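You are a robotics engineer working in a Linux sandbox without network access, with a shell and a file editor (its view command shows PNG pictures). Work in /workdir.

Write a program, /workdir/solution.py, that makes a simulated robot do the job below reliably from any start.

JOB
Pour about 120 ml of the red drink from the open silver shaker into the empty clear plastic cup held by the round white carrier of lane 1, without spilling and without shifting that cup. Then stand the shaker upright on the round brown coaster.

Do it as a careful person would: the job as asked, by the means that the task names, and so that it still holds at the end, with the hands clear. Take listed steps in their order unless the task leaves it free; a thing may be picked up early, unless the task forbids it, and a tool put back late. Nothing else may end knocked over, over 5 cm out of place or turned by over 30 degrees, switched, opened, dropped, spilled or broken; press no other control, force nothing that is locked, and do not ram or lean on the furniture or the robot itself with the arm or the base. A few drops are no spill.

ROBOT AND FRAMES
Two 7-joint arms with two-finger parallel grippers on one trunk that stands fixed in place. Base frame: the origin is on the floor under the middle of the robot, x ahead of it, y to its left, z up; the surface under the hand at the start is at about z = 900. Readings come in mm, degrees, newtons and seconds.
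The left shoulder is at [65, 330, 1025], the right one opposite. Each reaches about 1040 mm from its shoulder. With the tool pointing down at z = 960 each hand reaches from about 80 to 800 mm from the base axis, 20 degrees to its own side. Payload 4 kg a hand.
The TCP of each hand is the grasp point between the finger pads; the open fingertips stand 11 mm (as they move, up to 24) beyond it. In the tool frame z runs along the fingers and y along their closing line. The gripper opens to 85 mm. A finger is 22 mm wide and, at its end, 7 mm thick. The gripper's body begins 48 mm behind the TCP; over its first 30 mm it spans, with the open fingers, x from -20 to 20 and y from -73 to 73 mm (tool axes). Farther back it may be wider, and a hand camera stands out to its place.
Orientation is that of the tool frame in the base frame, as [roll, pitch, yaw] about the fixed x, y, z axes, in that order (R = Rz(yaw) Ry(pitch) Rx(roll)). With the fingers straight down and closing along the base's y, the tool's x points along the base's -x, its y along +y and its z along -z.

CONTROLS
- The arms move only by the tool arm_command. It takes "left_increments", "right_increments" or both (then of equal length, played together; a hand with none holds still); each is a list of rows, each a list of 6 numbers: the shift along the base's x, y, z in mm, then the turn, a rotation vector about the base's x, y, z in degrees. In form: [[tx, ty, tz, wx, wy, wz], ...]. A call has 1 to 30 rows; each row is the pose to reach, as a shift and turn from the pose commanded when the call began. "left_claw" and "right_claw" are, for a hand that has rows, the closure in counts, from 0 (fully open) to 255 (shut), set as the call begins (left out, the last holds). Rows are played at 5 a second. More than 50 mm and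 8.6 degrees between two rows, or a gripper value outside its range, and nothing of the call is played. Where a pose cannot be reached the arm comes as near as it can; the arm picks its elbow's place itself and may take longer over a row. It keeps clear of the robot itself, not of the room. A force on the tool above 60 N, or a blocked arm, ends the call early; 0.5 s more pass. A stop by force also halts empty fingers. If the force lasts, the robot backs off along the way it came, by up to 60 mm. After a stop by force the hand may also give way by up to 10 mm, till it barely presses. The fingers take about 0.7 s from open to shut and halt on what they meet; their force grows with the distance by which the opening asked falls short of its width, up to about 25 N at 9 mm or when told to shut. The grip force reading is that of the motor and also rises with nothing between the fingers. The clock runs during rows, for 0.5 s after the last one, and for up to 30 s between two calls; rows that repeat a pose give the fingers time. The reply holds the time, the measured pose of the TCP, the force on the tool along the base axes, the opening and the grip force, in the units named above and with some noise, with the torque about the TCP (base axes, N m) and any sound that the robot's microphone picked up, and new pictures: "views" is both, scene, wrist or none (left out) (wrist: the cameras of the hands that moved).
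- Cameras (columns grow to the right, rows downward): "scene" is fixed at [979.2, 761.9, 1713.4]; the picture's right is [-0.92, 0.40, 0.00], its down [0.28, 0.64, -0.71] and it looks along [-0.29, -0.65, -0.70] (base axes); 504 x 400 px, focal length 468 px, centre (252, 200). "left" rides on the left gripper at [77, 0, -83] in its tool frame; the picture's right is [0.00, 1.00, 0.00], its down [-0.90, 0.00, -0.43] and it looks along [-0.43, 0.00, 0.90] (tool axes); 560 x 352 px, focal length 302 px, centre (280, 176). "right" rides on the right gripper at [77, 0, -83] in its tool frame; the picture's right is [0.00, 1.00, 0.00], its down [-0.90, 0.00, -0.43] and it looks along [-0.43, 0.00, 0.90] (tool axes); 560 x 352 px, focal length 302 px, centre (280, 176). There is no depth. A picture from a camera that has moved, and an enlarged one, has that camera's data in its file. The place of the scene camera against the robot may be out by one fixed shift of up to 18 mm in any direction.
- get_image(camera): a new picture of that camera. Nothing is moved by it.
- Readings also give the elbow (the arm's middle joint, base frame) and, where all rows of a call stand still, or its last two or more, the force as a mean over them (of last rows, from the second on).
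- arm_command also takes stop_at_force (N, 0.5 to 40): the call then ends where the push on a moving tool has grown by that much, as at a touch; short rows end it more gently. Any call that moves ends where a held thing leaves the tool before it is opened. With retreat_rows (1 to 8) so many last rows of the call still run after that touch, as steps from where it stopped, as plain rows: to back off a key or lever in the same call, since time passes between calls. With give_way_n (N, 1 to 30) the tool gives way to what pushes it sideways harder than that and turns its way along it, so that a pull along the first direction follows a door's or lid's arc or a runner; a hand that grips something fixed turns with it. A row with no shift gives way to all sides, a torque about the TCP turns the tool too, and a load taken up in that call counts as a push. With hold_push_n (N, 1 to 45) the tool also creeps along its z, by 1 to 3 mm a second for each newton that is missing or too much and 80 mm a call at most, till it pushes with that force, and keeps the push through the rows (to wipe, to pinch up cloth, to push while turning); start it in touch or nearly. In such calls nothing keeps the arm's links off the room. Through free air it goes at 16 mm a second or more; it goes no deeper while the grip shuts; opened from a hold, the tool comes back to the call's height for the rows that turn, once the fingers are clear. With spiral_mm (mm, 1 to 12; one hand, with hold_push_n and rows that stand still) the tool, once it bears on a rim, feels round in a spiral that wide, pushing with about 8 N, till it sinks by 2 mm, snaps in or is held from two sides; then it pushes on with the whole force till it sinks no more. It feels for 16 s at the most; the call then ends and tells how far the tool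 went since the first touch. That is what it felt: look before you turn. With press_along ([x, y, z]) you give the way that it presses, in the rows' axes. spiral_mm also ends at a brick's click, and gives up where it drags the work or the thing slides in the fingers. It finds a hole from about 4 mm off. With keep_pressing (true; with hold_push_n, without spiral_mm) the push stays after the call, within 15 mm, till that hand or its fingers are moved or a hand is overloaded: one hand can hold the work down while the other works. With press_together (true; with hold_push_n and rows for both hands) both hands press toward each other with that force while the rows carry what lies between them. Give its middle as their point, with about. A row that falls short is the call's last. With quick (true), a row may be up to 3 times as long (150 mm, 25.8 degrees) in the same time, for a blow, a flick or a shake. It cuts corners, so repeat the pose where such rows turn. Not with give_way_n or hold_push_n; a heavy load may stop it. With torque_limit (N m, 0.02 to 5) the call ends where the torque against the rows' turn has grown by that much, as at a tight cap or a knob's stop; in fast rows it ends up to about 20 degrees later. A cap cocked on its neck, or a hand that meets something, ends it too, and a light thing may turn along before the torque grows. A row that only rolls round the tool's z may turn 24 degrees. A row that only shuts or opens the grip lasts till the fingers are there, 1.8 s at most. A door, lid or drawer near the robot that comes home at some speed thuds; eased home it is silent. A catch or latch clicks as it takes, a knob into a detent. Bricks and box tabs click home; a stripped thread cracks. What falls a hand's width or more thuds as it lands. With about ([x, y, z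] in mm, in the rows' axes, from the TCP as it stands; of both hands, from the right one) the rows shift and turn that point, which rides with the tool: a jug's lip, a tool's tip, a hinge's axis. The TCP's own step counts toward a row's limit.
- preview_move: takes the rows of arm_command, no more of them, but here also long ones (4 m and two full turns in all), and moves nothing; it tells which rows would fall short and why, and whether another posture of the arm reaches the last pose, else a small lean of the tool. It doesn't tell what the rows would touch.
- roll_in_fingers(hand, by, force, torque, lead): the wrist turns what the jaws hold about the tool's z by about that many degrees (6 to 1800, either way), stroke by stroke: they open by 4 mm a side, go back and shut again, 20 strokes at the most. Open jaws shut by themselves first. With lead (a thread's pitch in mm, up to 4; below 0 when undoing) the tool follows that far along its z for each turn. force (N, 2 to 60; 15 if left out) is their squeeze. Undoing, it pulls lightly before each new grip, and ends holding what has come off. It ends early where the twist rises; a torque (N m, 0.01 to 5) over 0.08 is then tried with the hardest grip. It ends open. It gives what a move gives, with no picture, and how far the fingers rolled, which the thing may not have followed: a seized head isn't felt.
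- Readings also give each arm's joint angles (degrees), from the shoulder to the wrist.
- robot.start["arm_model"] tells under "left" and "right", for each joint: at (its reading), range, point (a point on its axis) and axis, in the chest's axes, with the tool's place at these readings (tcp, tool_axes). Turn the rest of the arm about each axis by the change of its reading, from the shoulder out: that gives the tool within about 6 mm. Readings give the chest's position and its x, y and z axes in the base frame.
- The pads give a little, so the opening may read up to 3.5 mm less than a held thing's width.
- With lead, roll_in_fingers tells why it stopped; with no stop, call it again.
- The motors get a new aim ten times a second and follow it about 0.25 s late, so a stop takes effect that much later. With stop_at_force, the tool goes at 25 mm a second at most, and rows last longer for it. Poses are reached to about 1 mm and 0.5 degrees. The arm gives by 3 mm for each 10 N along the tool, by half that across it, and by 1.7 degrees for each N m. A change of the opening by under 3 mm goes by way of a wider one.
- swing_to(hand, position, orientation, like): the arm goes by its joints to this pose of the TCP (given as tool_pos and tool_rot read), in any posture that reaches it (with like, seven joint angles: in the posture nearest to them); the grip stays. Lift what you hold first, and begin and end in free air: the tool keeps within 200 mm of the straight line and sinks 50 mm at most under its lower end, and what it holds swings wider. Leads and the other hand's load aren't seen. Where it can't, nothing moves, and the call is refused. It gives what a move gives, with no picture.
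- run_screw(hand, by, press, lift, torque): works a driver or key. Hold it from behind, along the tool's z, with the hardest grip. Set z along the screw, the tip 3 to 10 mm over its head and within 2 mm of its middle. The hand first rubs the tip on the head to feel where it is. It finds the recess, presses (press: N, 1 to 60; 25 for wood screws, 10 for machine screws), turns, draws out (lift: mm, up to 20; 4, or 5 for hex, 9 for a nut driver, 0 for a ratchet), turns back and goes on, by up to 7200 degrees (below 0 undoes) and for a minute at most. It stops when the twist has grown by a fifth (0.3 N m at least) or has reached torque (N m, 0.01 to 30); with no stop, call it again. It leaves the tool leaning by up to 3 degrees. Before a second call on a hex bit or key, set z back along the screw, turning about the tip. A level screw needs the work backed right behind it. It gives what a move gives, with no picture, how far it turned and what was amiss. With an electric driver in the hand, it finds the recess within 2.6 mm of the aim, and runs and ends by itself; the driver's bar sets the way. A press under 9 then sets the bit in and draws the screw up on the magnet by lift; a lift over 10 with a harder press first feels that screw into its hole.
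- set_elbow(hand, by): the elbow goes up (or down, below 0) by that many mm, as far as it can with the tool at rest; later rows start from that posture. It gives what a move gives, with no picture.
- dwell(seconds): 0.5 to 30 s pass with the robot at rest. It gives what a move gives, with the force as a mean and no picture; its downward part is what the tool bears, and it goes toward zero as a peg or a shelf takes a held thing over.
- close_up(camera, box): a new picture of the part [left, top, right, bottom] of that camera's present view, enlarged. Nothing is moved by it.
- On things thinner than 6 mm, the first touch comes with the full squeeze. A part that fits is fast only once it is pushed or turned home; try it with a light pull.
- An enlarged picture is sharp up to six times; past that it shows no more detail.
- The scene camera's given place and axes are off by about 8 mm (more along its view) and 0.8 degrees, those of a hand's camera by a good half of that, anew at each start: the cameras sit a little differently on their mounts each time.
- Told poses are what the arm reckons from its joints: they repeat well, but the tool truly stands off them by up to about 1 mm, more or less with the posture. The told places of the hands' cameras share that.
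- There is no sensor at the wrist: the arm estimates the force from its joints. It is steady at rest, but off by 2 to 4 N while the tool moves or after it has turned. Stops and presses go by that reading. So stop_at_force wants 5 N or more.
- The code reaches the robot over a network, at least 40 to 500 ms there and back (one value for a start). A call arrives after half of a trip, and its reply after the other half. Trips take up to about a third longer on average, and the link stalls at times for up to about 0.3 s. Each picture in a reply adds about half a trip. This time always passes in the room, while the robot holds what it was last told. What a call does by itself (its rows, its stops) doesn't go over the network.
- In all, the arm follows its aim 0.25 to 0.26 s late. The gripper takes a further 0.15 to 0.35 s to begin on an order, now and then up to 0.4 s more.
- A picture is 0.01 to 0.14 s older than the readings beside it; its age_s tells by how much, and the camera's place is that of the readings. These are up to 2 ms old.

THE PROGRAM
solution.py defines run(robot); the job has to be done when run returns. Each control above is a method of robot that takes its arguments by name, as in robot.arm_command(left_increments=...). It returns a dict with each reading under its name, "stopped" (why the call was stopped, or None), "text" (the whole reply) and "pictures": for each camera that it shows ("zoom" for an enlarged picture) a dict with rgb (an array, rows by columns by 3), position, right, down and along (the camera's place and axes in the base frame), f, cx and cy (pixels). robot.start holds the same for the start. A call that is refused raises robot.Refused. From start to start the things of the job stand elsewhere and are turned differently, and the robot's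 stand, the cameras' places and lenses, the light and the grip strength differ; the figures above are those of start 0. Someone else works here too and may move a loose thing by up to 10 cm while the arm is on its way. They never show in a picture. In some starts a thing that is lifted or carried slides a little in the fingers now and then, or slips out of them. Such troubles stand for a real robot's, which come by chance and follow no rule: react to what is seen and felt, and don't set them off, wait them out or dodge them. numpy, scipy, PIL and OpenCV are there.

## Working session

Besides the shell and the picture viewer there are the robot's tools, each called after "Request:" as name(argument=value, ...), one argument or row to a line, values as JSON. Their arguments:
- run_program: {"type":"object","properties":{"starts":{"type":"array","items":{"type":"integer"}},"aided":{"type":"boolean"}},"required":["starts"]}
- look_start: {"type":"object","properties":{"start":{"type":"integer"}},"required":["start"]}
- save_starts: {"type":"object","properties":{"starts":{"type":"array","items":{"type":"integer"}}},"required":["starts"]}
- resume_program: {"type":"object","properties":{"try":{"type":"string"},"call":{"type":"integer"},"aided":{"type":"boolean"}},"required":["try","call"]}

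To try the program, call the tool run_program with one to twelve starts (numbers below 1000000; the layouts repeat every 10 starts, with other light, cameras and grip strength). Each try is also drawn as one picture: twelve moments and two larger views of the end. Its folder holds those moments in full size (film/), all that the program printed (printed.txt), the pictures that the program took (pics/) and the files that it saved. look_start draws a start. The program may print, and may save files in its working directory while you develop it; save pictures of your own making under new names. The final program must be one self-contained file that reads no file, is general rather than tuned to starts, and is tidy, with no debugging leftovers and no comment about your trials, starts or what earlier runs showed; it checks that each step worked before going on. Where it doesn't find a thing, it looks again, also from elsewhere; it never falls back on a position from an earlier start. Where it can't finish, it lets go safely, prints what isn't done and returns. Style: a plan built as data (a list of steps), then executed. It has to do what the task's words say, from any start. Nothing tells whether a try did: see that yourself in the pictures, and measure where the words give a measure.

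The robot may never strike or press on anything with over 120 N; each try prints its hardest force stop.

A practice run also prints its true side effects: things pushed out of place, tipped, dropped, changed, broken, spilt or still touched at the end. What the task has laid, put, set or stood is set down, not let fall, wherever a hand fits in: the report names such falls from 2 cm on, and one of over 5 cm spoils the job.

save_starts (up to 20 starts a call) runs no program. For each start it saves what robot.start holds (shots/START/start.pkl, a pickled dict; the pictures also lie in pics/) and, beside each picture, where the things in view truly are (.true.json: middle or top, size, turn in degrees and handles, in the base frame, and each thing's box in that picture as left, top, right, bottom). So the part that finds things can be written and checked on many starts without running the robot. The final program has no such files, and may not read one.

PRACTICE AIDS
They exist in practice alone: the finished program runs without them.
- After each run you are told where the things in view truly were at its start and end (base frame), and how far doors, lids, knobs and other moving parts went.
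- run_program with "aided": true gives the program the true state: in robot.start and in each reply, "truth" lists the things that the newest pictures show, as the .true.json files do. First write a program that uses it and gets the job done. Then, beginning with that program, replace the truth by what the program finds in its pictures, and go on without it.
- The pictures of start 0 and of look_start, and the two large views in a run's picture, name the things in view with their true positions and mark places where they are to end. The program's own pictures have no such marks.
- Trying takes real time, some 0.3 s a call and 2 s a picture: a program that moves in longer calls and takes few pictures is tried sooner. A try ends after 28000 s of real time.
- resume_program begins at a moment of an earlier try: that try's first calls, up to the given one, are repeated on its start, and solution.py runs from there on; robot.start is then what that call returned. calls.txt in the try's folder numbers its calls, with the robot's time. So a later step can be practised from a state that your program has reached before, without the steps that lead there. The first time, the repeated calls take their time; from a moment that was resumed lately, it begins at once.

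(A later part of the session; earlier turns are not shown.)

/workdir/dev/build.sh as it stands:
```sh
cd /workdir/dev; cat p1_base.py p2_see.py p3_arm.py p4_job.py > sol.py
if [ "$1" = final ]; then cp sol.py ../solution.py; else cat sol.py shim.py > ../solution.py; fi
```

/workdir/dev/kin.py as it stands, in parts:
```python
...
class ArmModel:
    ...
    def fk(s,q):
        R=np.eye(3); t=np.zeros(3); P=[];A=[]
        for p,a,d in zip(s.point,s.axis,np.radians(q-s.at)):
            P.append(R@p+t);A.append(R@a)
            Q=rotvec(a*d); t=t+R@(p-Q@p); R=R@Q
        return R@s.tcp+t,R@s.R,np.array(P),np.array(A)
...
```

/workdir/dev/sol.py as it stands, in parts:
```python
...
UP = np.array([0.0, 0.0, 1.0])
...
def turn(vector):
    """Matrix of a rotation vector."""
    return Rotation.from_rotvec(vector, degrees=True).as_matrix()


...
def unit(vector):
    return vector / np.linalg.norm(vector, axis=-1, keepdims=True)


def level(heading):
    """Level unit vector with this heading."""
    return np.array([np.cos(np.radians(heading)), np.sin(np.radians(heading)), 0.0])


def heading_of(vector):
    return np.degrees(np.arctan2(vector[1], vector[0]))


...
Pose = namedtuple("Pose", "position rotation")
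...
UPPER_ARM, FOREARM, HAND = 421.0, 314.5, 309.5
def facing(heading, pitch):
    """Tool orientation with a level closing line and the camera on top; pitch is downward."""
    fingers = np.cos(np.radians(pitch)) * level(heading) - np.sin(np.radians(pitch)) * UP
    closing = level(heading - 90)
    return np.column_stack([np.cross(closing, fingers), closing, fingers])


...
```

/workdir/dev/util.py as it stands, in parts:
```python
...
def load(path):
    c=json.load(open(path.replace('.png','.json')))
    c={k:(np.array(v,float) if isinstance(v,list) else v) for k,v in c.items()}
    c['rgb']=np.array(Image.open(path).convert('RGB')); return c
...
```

```bash
cd /workdir/runs; head -8 007_start9/printed.txt | cut -c1-900; grep -E '^[0-9.]+ l' 005_start9/log.txt | cut -c1-150 | tail -n +6 | head -20; cat ../dev/kin.py | head -45
```

```text
[988.4, 49.7, 1002.7]
every row is in reach
77.7 [ 0.  0. 30.  0.  0.  0.] [987.9  49.8 999.2] [ 32.2  70.7  29.8  50.5 -34.2 -20.1  47.7] [ 400.   123.1 1160.9] [-1.3, -3.4, -3.3] stopped in row 10 (left hand): the arm was blocked; the commanded pose is now the measured one
79.0 [0. 0. 0. 0. 0. 0.] [987.8  49.9 997.1] [ 32.2  70.8  29.8  50.5 -34.2 -20.2  47.7] [ 401.   123.1 1160. ] [0.5, -2.7, -1.9] None
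81.7 [-19.1   5.8  -0.    0.    0.    0. ] [968.6  55.6 996.7] [ 32.8  67.9  27.5  57.6 -29.7 -24.5  45.2] [ 392.   122.9 1181. ] [0.1, -2.4, -1.1] None
84.4 [  0.   0. -20.   0.   0.   0.] [968.9  55.9 976.7] [ 32.6  69.7  27.3  57.5 -29.6 -26.1  44.6] [ 396.  122. 1168.] [-0.1, -2.8, -0.9] None
87.1 [ 0.  0. 20.  0.  0.  0.] [968.7  55.6 997.1] [ 32.9  67.9  27.7  57.6 -29.7 -24.5  45.1] [ 392.1  123.  1180.9] [-1.2, -2.3, -2.4] None
88.4 [0. 0. 0. 0. 0. 0.] [968.7  55.6 996.6] [ 32.9  67.9  27.7  57.6 -29.7 -24.5  45.1] [ 391.9  123.1 1179.9] [-1.0, -2.8, -2.4] None
48.9 l [ 573.7  566.4 1267.8] h25 err [0.1 0.  0.1] [-91  16 -87  83  36  49 -26] Fz 1.4 o 85.3  sh [576.0, 326.0, 979.0] tilt 0 inhand [-286.   218.4
53.8 l [ 405.5  520.  1317.7] h0 err [-0.5  0.7 -0.1] [-49  -5   0  71 -26  89  44] Fz -0.1 o 85.3  sh [576.0, 326.0, 979.0] tilt 0 inhand [-57.1 195.
59.6 l [ 405.5  150.  1317.7] h0 err [ 0.5 -0.2 -0.2] [-54 -22 -56  71 -15  85  -9] Fz 1.7 o 85.3  sh [576.0, 326.0, 979.0] tilt 0 inhand [ -57.8 -175
63.5 l [ 615.1  300.  1287.8] h0 err [0.6 0.2 0.2] [-60   7 -74  80  21  49 -18] Fz 1.6 o 85.3  sh [576.0, 326.0, 979.0] tilt 0 inhand [-263.4  -24.9 
67.5 l [ 573.7   43.6 1267.8] h-25 err [-0.4 -0.2  0. ] [-22  14 -71  80  36  49 -29] Fz 1.5 o 85.3  sh [576.0, 326.0, 979.0] tilt 0 inhand [-297.3 -2
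73.8 l [ 573.7  566.4 1267.8] h25 err [0.5 0.2 0.7] [-91  16 -88  83  36  49 -26] Fz 1.5 o 85.3  sh [576.0, 326.0, 979.0] tilt 0 inhand [-286.5  219. 
76.8 l [ 573.7  566.4 1267.8] h25 err [0.4 0.1 0.6] [-92  16 -88  83  36  49 -26] Fz 1.6 o 85.3  sh [576.0, 326.0, 979.0] tilt 0 inhand [-286.4  219.1
81.6 l [ 405.5  520.  1317.7] h0 err [-0.1  0.  -0. ] [-51  -5  -2  71 -26  89  44] Fz 0.8 o 85.3  sh [576.0, 326.0, 979.0] tilt 0 inhand [-56.9 193.7
87.5 l [ 405.5  150.  1317.7] h0 err [-0.2  0.1 -0.3] [-54 -22 -56  71 -14  85  -9] Fz 0.9 o 85.3  sh [576.0, 326.0, 979.0] tilt 0 inhand [ -56.5 -175
91.5 l [ 615.1  300.  1287.8] h0 err [ 0.5 -0.1  0.3] [-61   8 -75  80  21  49 -18] Fz 0.8 o 85.3  sh [576.0, 326.0, 979.0] tilt 0 inhand [-263.5  -25
95.6 l [ 573.7   43.6 1267.8] h-25 err [ 0.4 -0.2 -0.1] [-22  14 -70  80  36  49 -29] Fz 1.2 o 85.3  sh [576.0, 326.0, 979.0] tilt 0 inhand [-297.4 -2
101.9 l [ 573.7  566.4 1267.8] h25 err [-0.1  0.1 -0.5] [-91  16 -88  83  36  49 -26] Fz 2.1 o 85.3  sh [576.0, 326.0, 979.0] tilt 0 inhand [-284.9  2
104.6 l [ 573.7  566.4 1267.8] h25 err [-0.1  0.1 -0.5] [-91  16 -88  83  36  49 -26] Fz 2.0 o 85.3  sh [576.0, 326.0, 979.0] tilt 0 inhand [-284.9  2
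109.4 l [ 405.5  520.  1317.7] h0 err [-0.2  0.4  0.5] [-54  -5  -4  71 -27  89  44] Fz -0.6 o 85.3  sh [576.0, 326.0, 979.0] tilt 0 inhand [-58.9 195
115.1 l [ 405.5  150.  1317.7] h0 err [0.2 0.3 0.3] [-54 -22 -56  71 -15  85  -9] Fz 1.6 o 85.3  sh [576.0, 326.0, 979.0] tilt 0 inhand [ -58.  -174.7
119.2 l [ 615.1  300.  1287.8] h0 err [-0.2 -0.3  0. ] [-61   7 -75  81  20  48 -17] Fz 1.7 o 85.3  sh [576.0, 326.0, 979.0] tilt 0 inhand [-263.1  -2
123.1 l [ 573.7   43.6 1267.8] h-25 err [-0.1 -0.2  0.2] [-22  14 -71  80  36  49 -29] Fz 0.8 o 85.3  sh [576.0, 326.0, 979.0] tilt 0 inhand [-297.7 -
129.4 l [ 573.7  566.4 1267.8] h25 err [ 0.5 -0.1  0.3] [-91  16 -88  83  36  49 -26] Fz 2.1 o 85.3  sh [576.0, 326.0, 979.0] tilt 0 inhand [-286.2  2
132.5 l [ 573.7  566.4 1267.8] h25 err [ 0.4 -0.1  0.3] [-91  16 -88  83  36  49 -26] Fz 2.1 o 85.3  sh [576.0, 326.0, 979.0] tilt 0 inhand [-285.9  2
137.3 l [ 405.5  520.  1317.7] h0 err [-0.2  0.2  0.1] [-52  -5  -3  71 -26  89  44] Fz 0.8 o 85.3  sh [576.0, 326.0, 979.0] tilt 0 inhand [-56.7 194.
import numpy as np
from scipy.spatial.transform import Rotation as Rot

def rotvec(v):
    a=np.linalg.norm(v)
    if a<1e-12: return np.eye(3)
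    x,y,z=np.asarray(v)/a
    K=np.array([[0,-z,y],[z,0,-x],[-y,x,0]])
    return np.eye(3)+np.sin(a)*K+(1-np.cos(a))*K@K

class ArmModel:
    def __init__(s, start, hand):
        m=start['arm_model'][hand]
        C=np.array(start['chest axes']).T; o=np.array(start['chest position'])
        s.at=np.array(m['at']); s.range=np.array(m['range'])
        s.point=np.array(m['point'])@C.T+o
        s.axis=np.array(m['axis'])@C.T; s.axis/=np.linalg.norm(s.axis,axis=1)[:,None]
        s.tcp=C@np.array(m['tcp'])+o
        s.R=Rot.from_matrix(C@np.array(m['tool_axes']).T).as_matrix()
    def fk(s,q):
        R=np.eye(3); t=np.zeros(3); P=[];A=[]
        for p,a,d in zip(s.point,s.axis,np.radians(q-s.at)):
            P.append(R@p+t);A.append(R@a)
            Q=rotvec(a*d); t=t+R@(p-Q@p); R=R@Q
        return R@s.tcp+t,R@s.R,np.array(P),np.array(A)
    def ik(s,p,R,q0,it=80):
        q=np.array(q0,float)
        for i in range(it):
            pp,RR,P,A=s.fk(q)
            e=np.r_[p-pp,300*Rot.from_matrix(R@RR.T).as_rotvec()]
            if np.linalg.norm(e)<0.3: break
            J=np.vstack([np.cross(A,pp-P).T,300*A.T])
            dq=np.degrees(J.T@np.linalg.solve(J@J.T+400*np.eye(6),e))
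            dq*=min(1,15/np.abs(dq).max())
            q=np.clip(q+dq,s.range[:,0]+2,s.range[:,1]-2)
        return q,np.linalg.norm(e)

def side(heading,pitch):
    h,p=np.radians([heading,pitch])
    z=np.array([np.cos(h)*np.cos(p),np.sin(h)*np.cos(p),-np.sin(p)])
    y=np.array([np.sin(h),-np.cos(h),0])
    return np.column_stack([np.cross(y,z),y,z])
```

```bash
cd /workdir/dev; sh build.sh; ls ../shots | head -30 | tr '\n' ' '; cat > grav.py <<'EOF'
import pickle,numpy as np
from kin import *
np.set_printoptions(precision=1,suppress=True,linewidth=200)
S=pickle.load(open('/workdir/shots/9/start.pkl','rb'))
M={h:ArmModel(S,h) for h in('left','right')}
def chain(q,h='left'):
    m=M[h]; tcp,R,P,A=m.fk(np.array(q,float))
    sh=np.r_[P[0][:2],P[1][2]]; wr=tcp-309.5*R[:,2]
    up=A[2]*np.sign(A[2]@(P[3]-sh)); el=sh+421*up
    return sh,el,wr,tcp,P,A
def tau(q,load=0.4,h='left'):
    sh,el,wr,tcp,P,A=chain(q,h)
    pts=[(1.1636,sh+(el-sh)*.237),(1.1636,sh+(el-sh)*.78),(.93,el+(wr-el)*.24),(.678,el+(wr-el)*.866),(.678,wr+(tcp-wr)*.147),(.5,wr+(tcp-wr)*.45),(.95,wr+(tcp-wr)*.71),(load,tcp)]
    return abs(sum(np.cross(p-P[1],[0,0,-9.81*m])@A[1] for m,p in pts))/1000
if __name__=='__main__':
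  for n,q,l in [('no lift',[32.2,70.7,29.8,50.5,-34.2,-20.1,47.7],.4),('lifts',[32.9,67.9,27.7,57.6,-29.7,-24.5,45.1],.4),('slight sag',[23,70,6,51,-25,-27,16],.4),('sag',[35,81,39,33,-74,-14,77],.4),('s3 beside0',[16,63,-5,60,-7,-23,10],.4),('s3 over44',[39,72,39,48,-39,-13,43],.4),('s3 rising',[44,77,54,48,-42,-12,52],.4),('s0 coaster',[22,79,58,35,-37,2,-20],.28),('s0 over',[43,73,52,57,-19,-15,12],.4)]:
    print(n,round(tau(q,l),2),chain(q)[1])
  print(M['left'].range)
EOF
python3 grav.py
```

```text
0 1 10 11 12 13 14 15 16 17 18 19 2 3 4 5 6 7 8 9 no lift 33.06 [ 396.2  118.2 1163.7]
lifts 32.21 [ 387.5  118.  1183. ]
slight sag 33.58 [ 424.2  175.3 1168.6]
sag 34.66 [ 400.6   91.4 1090.5]
s3 beside0 32.35 [ 420.6  226.5 1215.7]
s3 over44 33.03 [ 371.2   77.9 1154.7]
s3 rising 32.63 [ 355.1   45.  1119.3]
s0 coaster 33.01 [ 443.2  175.1 1104.9]
s0 over 31.43 [ 354.4   55.3 1147.7]
[[-175.  175.]
 [-126.  126.]
 [-175.  175.]
 [   2.  145.]
 [-175.  175.]
 [-117.  117.]
 [-175.  175.]]
```

```bash
cd /workdir/dev; cat > grav2.py <<'EOF'
from sol import *
np.set_printoptions(precision=1,suppress=True,linewidth=200)
def tq(sh,pose,phi,load=.4):
    tcp=pose.position; wr=tcp-HAND*pose.rotation[:,2]
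    span,out=np.linalg.norm(wr-sh),unit(wr-sh)
    if span>733: return 99,span,0
    al=(UPPER_ARM**2-FOREARM**2+span**2)/(2*span); li=np.sqrt(UPPER_ARM**2-al**2)
    el=sh+al*out+li*(turn(phi*out)@unit(UP-out[2]*out))
    pts=[(1.1636,sh+(el-sh)*.237),(1.1636,sh+(el-sh)*.78),(.93,el+(wr-el)*.24),(.678,el+(wr-el)*.866),(.678,wr+(tcp-wr)*.147),(.5,wr+(tcp-wr)*.45),(.95,wr+(tcp-wr)*.71),(load,tcp)]
    e=level(heading_of(el-sh))
    return sum(m*(p-sh)@e for m,p in pts)*9.81/1000,span,el[2]
def over(cup,h,p,tilt,sg=1,gh=64):
    R=turn(sg*tilt*level(h))@facing(h,p); ax=turn(sg*tilt*level(h))@UP
    lip=np.r_[cup,0]+12*level(h+sg*90)
    pos=lip-(157-gh)*ax-43.3*unit(ax[2]*ax-UP); pos[2]=1000
    return Pose(pos,R)
L=np.array([60,330,1025.]);Rr=np.array([60,-330,1025.])
if __name__=='__main__':
  for cup in[(940,-74),(940,-124),(990,-74),(990,-124)]:
    print(cup)
    for off in (0,10,20,30,35,40,50):
        h=heading_of(np.r_[cup,0]-L)+off
        print('  L',off,'span %.0f'%tq(L,over(cup,h,6,60),0)[1],*['%d: %.1f (z%.0f)'%(ph,tq(L,over(cup,h,6,60),ph)[0],tq(L,over(cup,h,6,60),ph)[2]) for ph in(0,30,60,80)])
    for off in (0,20,40):
        h=heading_of(np.r_[cup,0]-Rr)+off
        print('  R',off,'span %.0f'%tq(Rr,over(cup,h,6,60),0)[1],*['%d: %.1f'%(ph,tq(Rr,over(cup,h,6,60),ph)[0]) for ph in(0,30,60,80)])
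  for off in (0,10,15,20,25):
    c=np.array([1062,258,992.]);P=Pose(c,facing(heading_of(c-L)+off,7))
    print('coaster0',off,'span %.0f'%tq(L,P,0)[1],*['%d: %.1f'%(ph,tq(L,P,ph,.28)[0]) for ph in(0,30,60,80)])
EOF
python3 grav2.py
```

```text
(940, -74)
  L 0 span 666 0: 33.7 (z1174) 30: 33.4 (z1153) 60: 32.8 (z1097) 80: 32.5 (z1047)
  L 10 span 651 0: 33.0 (z1189) 30: 32.4 (z1166) 60: 31.5 (z1104) 80: 31.2 (z1049)
  L 20 span 650 0: 32.6 (z1189) 30: 31.8 (z1167) 60: 30.8 (z1105) 80: 30.4 (z1049)
  L 30 span 663 0: 32.5 (z1176) 30: 31.6 (z1155) 60: 30.6 (z1098) 80: 30.3 (z1047)
  L 35 span 675 0: 32.6 (z1164) 30: 31.8 (z1145) 60: 30.8 (z1092) 80: 30.5 (z1045)
  L 40 span 690 0: 32.8 (z1146) 30: 32.0 (z1129) 60: 31.3 (z1083) 80: 31.0 (z1042)
  L 50 span 727 0: 33.4 (z1074) 30: 33.1 (z1067) 60: 32.9 (z1047) 80: 32.8 (z1029)
  R 0 span 615 0: 31.6 30: 31.1 60: 30.2 80: 29.8
  R 20 span 598 0: 30.5 30: 29.3 60: 28.0 80: 27.5
  R 40 span 639 0: 30.7 30: 29.5 60: 28.2 80: 27.7
(940, -124)
  L 0 span 688 0: 34.6 (z1148) 30: 34.4 (z1131) 60: 33.9 (z1084) 80: 33.7 (z1042)
  L 10 span 673 0: 33.9 (z1166) 30: 33.4 (z1147) 60: 32.7 (z1093) 80: 32.4 (z1045)
  L 20 span 672 0: 33.5 (z1167) 30: 32.8 (z1148) 60: 32.0 (z1094) 80: 31.7 (z1045)
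  L 30 span 685 0: 33.4 (z1152) 30: 32.7 (z1134) 60: 31.9 (z1086) 80: 31.6 (z1043)
  L 35 span 697 0: 33.5 (z1136) 30: 32.9 (z1121) 60: 32.2 (z1078) 80: 31.9 (z1040)
  L 40 span 711 0: 33.7 (z1112) 30: 33.2 (z1100) 60: 32.7 (z1066) 80: 32.5 (z1036)
  L 50 span 748 0: 99.0 (z0) 30: 99.0 (z0) 60: 99.0 (z0) 80: 99.0 (z0)
  R 0 span 602 0: 31.1 30: 30.6 60: 29.6 80: 29.2
  R 20 span 586 0: 30.0 30: 28.8 60: 27.3 80: 26.8
  R 40 span 627 0: 30.2 30: 28.8 60: 27.5 80: 27.0
(990, -74)
  L 0 span 711 0: 35.5 (z1112) 30: 35.4 (z1100) 60: 35.2 (z1066) 80: 35.1 (z1036)
  L 10 span 697 0: 34.8 (z1136) 30: 34.5 (z1121) 60: 34.0 (z1078) 80: 33.9 (z1040)
  L 20 span 696 0: 34.4 (z1138) 30: 34.0 (z1122) 60: 33.4 (z1079) 80: 33.2 (z1040)
  L 30 span 709 0: 34.4 (z1117) 30: 33.9 (z1104) 60: 33.4 (z1068) 80: 33.2 (z1037)
  L 35 span 720 0: 34.5 (z1094) 30: 34.1 (z1084) 60: 33.8 (z1057) 80: 33.6 (z1033)
  L 40 span 735 0: 99.0 (z0) 30: 99.0 (z0) 60: 99.0 (z0) 80: 99.0 (z0)
  L 50 span 772 0: 99.0 (z0) 30: 99.0 (z0) 60: 99.0 (z0) 80: 99.0 (z0)
  R 0 span 662 0: 33.6 30: 33.2 60: 32.6 80: 32.3
  R 20 span 646 0: 32.4 30: 31.6 60: 30.6 80: 30.2
  R 40 span 686 0: 32.6 30: 31.8 60: 31.0 80: 30.7
(990, -124)
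  L 0 span 732 0: 36.4 (z1054) 30: 36.4 (z1050) 60: 36.3 (z1037) 80: 36.3 (z1026)
  L 10 span 718 0: 35.7 (z1100) 30: 35.5 (z1089) 60: 35.3 (z1060) 80: 35.2 (z1034)
  L 20 span 717 0: 35.3 (z1102) 30: 35.0 (z1091) 60: 34.7 (z1061) 80: 34.5 (z1034)
  L 30 span 730 0: 35.2 (z1066) 30: 35.0 (z1060) 60: 34.9 (z1043) 80: 34.8 (z1028)
  L 35 span 741 0: 99.0 (z0) 30: 99.0 (z0) 60: 99.0 (z0) 80: 99.0 (z0)
  L 40 span 755 0: 99.0 (z0) 30: 99.0 (z0) 60: 99.0 (z0) 80: 99.0 (z0)
  L 50 span 792 0: 99.0 (z0) 30: 99.0 (z0) 60: 99.0 (z0) 80: 99.0 (z0)
  R 0 span 651 0: 33.1 30: 32.7 60: 32.0 80: 31.7
  R 20 span 634 0: 32.0 30: 31.0 60: 29.9 80: 29.5
  R 40 span 674 0: 32.1 30: 31.2 60: 30.3 80: 30.0
coaster0 0 span 697 0: 33.7 30: 33.5 60: 33.2 80: 33.1
coaster0 10 span 704 0: 33.9 30: 33.6 60: 33.2 80: 33.1
coaster0 15 span 712 0: 34.1 30: 33.8 60: 33.5 80: 33.4
coaster0 20 span 724 0: 34.3 30: 34.1 60: 33.9 80: 33.8
coaster0 25 span 738 0: 99.0 30: 99.0 60: 99.0 80: 99.0
```

```bash
cd /workdir/runs/006_start0; ls pics | grep png | tr '\n' ' '; grep held log.txt | cut -c1-90; cat ../../dev/mont.py ../../dev/util.py
```

```text
000_left.png 000_right.png 000_scene.png 003_right.png 004_zoom.png 007_left.png 010_left.png 013_left.png 014_zoom.png 015_zoom.png 016_scene.png 017_zoom.png 021_right.png 022_zoom.png 025_left.png 027_left.png 030_left.png 038_zoom.png 041_zoom.png 043_zoom.png 045_zoom.png 048_zoom.png 050_zoom.png 052_zoom.png 055_zoom.png 057_zoom.png 059_zoom.png 062_zoom.png 064_zoom.png 066_zoom.png 069_zoom.png 071_zoom.png 074_zoom.png 076_zoom.png 078_zoom.png 081_zoom.png 083_zoom.png 085_zoom.png 088_zoom.png 090_zoom.png 092_zoom.png 096_zoom.png 102_right.png 105_right.png 107_right.png 108_scene.png 110_right.png 111_scene.png 118_right.png 119_zoom.png 120_zoom.png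     held (array([-3.5,  6.6, -0.3]), 0.0) 1.0 tilt 44.0 ml 0.0
    held (array([ 0.2,  0.8, -0.4]), 0.0) 1.0 tilt 44.0 ml 0.0
    held (array([ 0.2,  0.8, -0.6]), 0.0) 1.0 tilt 46.0 ml 0.0
    held (array([0.9, 0.7, 0.1]), 0.0) 1.0 tilt 48.0 ml 0.0
    held (array([ 0.1,  0.8, -0. ]), 0.0) 1.0 tilt 50.0 ml 0.0
    held (array([0.3, 0.6, 0.5]), 0.1) 1.0 tilt 52.0 ml 0.0
    held (array([0.4, 0.8, 0. ]), 0.2) 1.0 tilt 54.0 ml 0.0
    held (array([0.7, 0.7, 0. ]), 0.3) 0.97 tilt 56.0 ml 0.0
    held (array([0.4, 0.5, 0.4]), 0.3) 0.89 tilt 58.0 ml 0.0
    held (array([0.8, 0.5, 0.8]), 0.4) 0.96 tilt 60.0 ml 0.0
    held (array([1.2, 0.2, 1.3]), 0.3) 0.94 tilt 62.0 ml 0.0
    held (array([0.2, 0.6, 0.5]), 0.7) 0.96 tilt 64.0 ml 0.0
    held (array([0.3, 0.5, 0.6]), 0.8) 0.97 tilt 66.0 ml 15.9
    held (array([1. , 0.5, 0.8]), 0.9) 0.99 tilt 67.0 ml 20.9
    held (array([1.5, 0.3, 0.5]), 0.8) 0.97 tilt 68.0 ml 34.8
    held (array([0.7, 0.6, 1. ]), 0.7) 0.94 tilt 69.0 ml 47.5
    held (array([0.5, 0. , 1.1]), 0.7) 0.92 tilt 70.0 ml 60.6
    held (array([ 3. , -0.4,  0.3]), 0.8) 0.93 tilt 71.0 ml 59.2
    held (array([-2.3,  0.7,  0.5]), 0.2) 0.99 tilt 72.0 ml 91.5
    held (array([-1.7,  0.4,  0.7]), 0.0) 1.0 tilt 72.1 ml 95.4
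    held (array([-1.3,  0.2,  0.5]), -0.1) 0.94 tilt 72.9 ml 104.0
    held (array([-1.6,  0.1,  0.5]), 0.1) 0.97 tilt 73.2 ml 111.2
    held (array([-1.8,  0.2,  0.6]), 0.2) 0.92 tilt 73.3 ml 113.7
    held (array([-1.6,  0.1,  0.6]), 0.1) 0.94 tilt 73.4 ml 120.2
    held (array([-2.3,  1.1, -0.3]), -0.6) 1.0 tilt 44.0 ml 126.0
import sys
from PIL import Image
out,cols=sys.argv[1],int(sys.argv[2]); fs=sys.argv[3:]
sc=1
if fs[0].startswith('x'): sc=float(fs[0][1:]); fs=fs[1:]
ims=[Image.open(f).convert('RGB') for f in fs]
ims=[i.resize((int(i.width*sc),int(i.height*sc)),Image.LANCZOS) for i in ims]
w=max(i.width for i in ims);h=max(i.height for i in ims)
M=Image.new('RGB',(w*cols,h*((len(ims)+cols-1)//cols)))
for k,i in enumerate(ims): M.paste(i,(k%cols*w,k//cols*h))
M.save(out)
import numpy as np, json, cv2, pickle
from PIL import Image
def load(path):
    c=json.load(open(path.replace('.png','.json')))
    c={k:(np.array(v,float) if isinstance(v,list) else v) for k,v in c.items()}
    c['rgb']=np.array(Image.open(path).convert('RGB')); return c
def proj(c,P):
    d=np.asarray(P,float)-c['position']; z=d@c['along']
    return np.stack([c['cx']+c['f']*(d@c['right'])/z,c['cy']+c['f']*(d@c['down'])/z],-1)
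def ray(c,u,v):
    return c['along']+c['right']*(u-c['cx'])/c['f']+c['down']*(v-c['cy'])/c['f']
def onplane(c,u,v,z):
    d=ray(c,u,v); return c['position']+d*(z-c['position'][2])/d[2]
def circ(x,y,z,r,n=90):
    a=np.linspace(0,2*np.pi,n,endpoint=False); return np.c_[x+r*np.cos(a),y+r*np.sin(a),np.full(n,z)]
def draw(c,sets,k=3,crop=None,gain=1):
    im=cv2.resize(np.clip(c['rgb']*float(gain),0,255).astype('uint8'),None,fx=k,fy=k,interpolation=cv2.INTER_CUBIC)
    cols=[(0,255,0),(255,255,0),(0,255,255),(255,0,255),(255,128,0),(255,0,0)]
    for i,P in enumerate(sets):
        for u,v in proj(c,P): cv2.circle(im,(int(u*k),int(v*k)),1,cols[i%6],-1)
    if crop: im=im[crop[1]*k:crop[3]*k,crop[0]*k:crop[2]*k]
    return im
```

```bash
cd /workdir/runs/006_start0/pics; cat > /workdir/dev/rmont.py <<'EOF'
import sys,json
from PIL import Image,ImageDraw
out,cols,sc=sys.argv[1],int(sys.argv[2]),float(sys.argv[3]); fs=sys.argv[4:]
ims=[]
for f in fs:
    i=Image.open(f).convert('RGB'); r=json.load(open(f.replace('.png','.json')))['right'][2]
    if abs(r)>.7: i=i.rotate(90 if r>0 else -90,expand=True)
    i=i.resize((int(i.width*sc),int(i.height*sc)),Image.LANCZOS); ImageDraw.Draw(i).text((3,3),f[-30:],fill='yellow'); ims.append(i)
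w=max(i.width for i in ims);h=max(i.height for i in ims)
M=Image.new('RGB',(w*cols,h*((len(ims)+cols-1)//cols)))
for k,i in enumerate(ims): M.paste(i,(k%cols*w,k//cols*h))
M.save(out)
EOF
python3 /workdir/dev/rmont.py /workdir/pics/a8.png 6 0.8 066_zoom.png 069_zoom.png 071_zoom.png 074_zoom.png 076_zoom.png 078_zoom.png 081_zoom.png 083_zoom.png 085_zoom.png 088_zoom.png 092_zoom.png 096_zoom.png; ls; cat ../calls.txt | sed -n 30,100p | tr '\n' ';'
```

```text
000_left.json
000_left.png
000_right.json
000_right.png
000_scene.json
000_scene.png
003_right.json
003_right.png
004_zoom.json
004_zoom.png
007_left.json
007_left.png
010_left.json
010_left.png
013_left.json
013_left.png
014_zoom.json
014_zoom.png
015_zoom.json
015_zoom.png
016_scene.json
016_scene.png
017_zoom.json
017_zoom.png
021_right.json
021_right.png
022_zoom.json
022_zoom.png
025_left.json
025_left.png
027_left.json
027_left.png
030_left.json
030_left.png
038_zoom.json
038_zoom.png
041_zoom.json
041_zoom.png
043_zoom.json
043_zoom.png
045_zoom.json
045_zoom.png
048_zoom.json
048_zoom.png
050_zoom.json
050_zoom.png
052_zoom.json
052_zoom.png
055_zoom.json
055_zoom.png
057_zoom.json
057_zoom.png
059_zoom.json
059_zoom.png
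062_zoom.json
062_zoom.png
064_zoom.json
064_zoom.png
066_zoom.json
066_zoom.png
069_zoom.json
069_zoom.png
071_zoom.json
071_zoom.png
074_zoom.json
074_zoom.png
076_zoom.json
076_zoom.png
078_zoom.json
078_zoom.png
081_zoom.json
081_zoom.png
083_zoom.json
083_zoom.png
085_zoom.json
085_zoom.png
088_zoom.json
088_zoom.png
090_zoom.json
090_zoom.png
092_zoom.json
092_zoom.png
096_zoom.json
096_zoom.png
102_right.json
102_right.png
105_right.json
105_right.png
107_right.json
107_right.png
108_scene.json
108_scene.png
110_right.json
110_right.png
111_scene.json
111_scene.png
118_right.json
118_right.png
119_zoom.json
119_zoom.png
120_zoom.json
120_zoom.png
30 81.9 s arm_command;31 82.3 s close_up;32 84.2 s arm_command;33 84.7 s close_up;34 86.4 s arm_command;35 86.8 s close_up;36 88.5 s arm_command;37 89.0 s close_up;38 90.6 s arm_command;39 91.2 s close_up;40 92.9 s arm_command;41 93.4 s close_up;42 95.8 s arm_command;43 96.3 s close_up;44 98.1 s arm_command;45 98.6 s close_up;46 100.3 s arm_command;47 100.7 s close_up;48 102.5 s arm_command;49 103.0 s close_up;50 104.8 s arm_command;51 105.4 s close_up;52 107.1 s arm_command;53 107.5 s close_up;54 110.0 s arm_command;55 110.5 s close_up;56 113.0 s arm_command;57 113.5 s close_up;58 115.9 s arm_command;59 116.4 s close_up;60 118.1 s arm_command;61 118.6 s close_up;62 120.4 s arm_command;63 120.8 s close_up;64 122.7 s arm_command;65 123.1 s close_up;66 124.8 s arm_command;67 125.4 s close_up;68 127.1 s arm_command;69 127.6 s close_up;70 129.3 s arm_command;71 129.8 s close_up;72 131.4 s arm_command;73 131.9 s close_up;74 133.7 s arm_command;75 134.2 s close_up;76 137.8 s arm_command;77 140.3 s dwell;78 140.9 s close_up;79 143.6 s arm_command;80 147.6 s arm_command;81 149.8 s arm_command;82 154.7 s swing_to;83 155.2 s get_image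;84 159.2 s arm_command;85 159.7 s get_image;86 162.9 s swing_to;87 163.4 s get_image;88 164.2 s get_image;89 167.6 s swing_to;90 168.1 s get_image;91 168.9 s get_image;92 172.2 s arm_command;93 174.0 s arm_command;94 177.1 s arm_command;95 179.2 s arm_command;96 182.3 s swing_to;97 182.8 s get_image;98 183.5 s close_up;99 184.3 s close_up;
```

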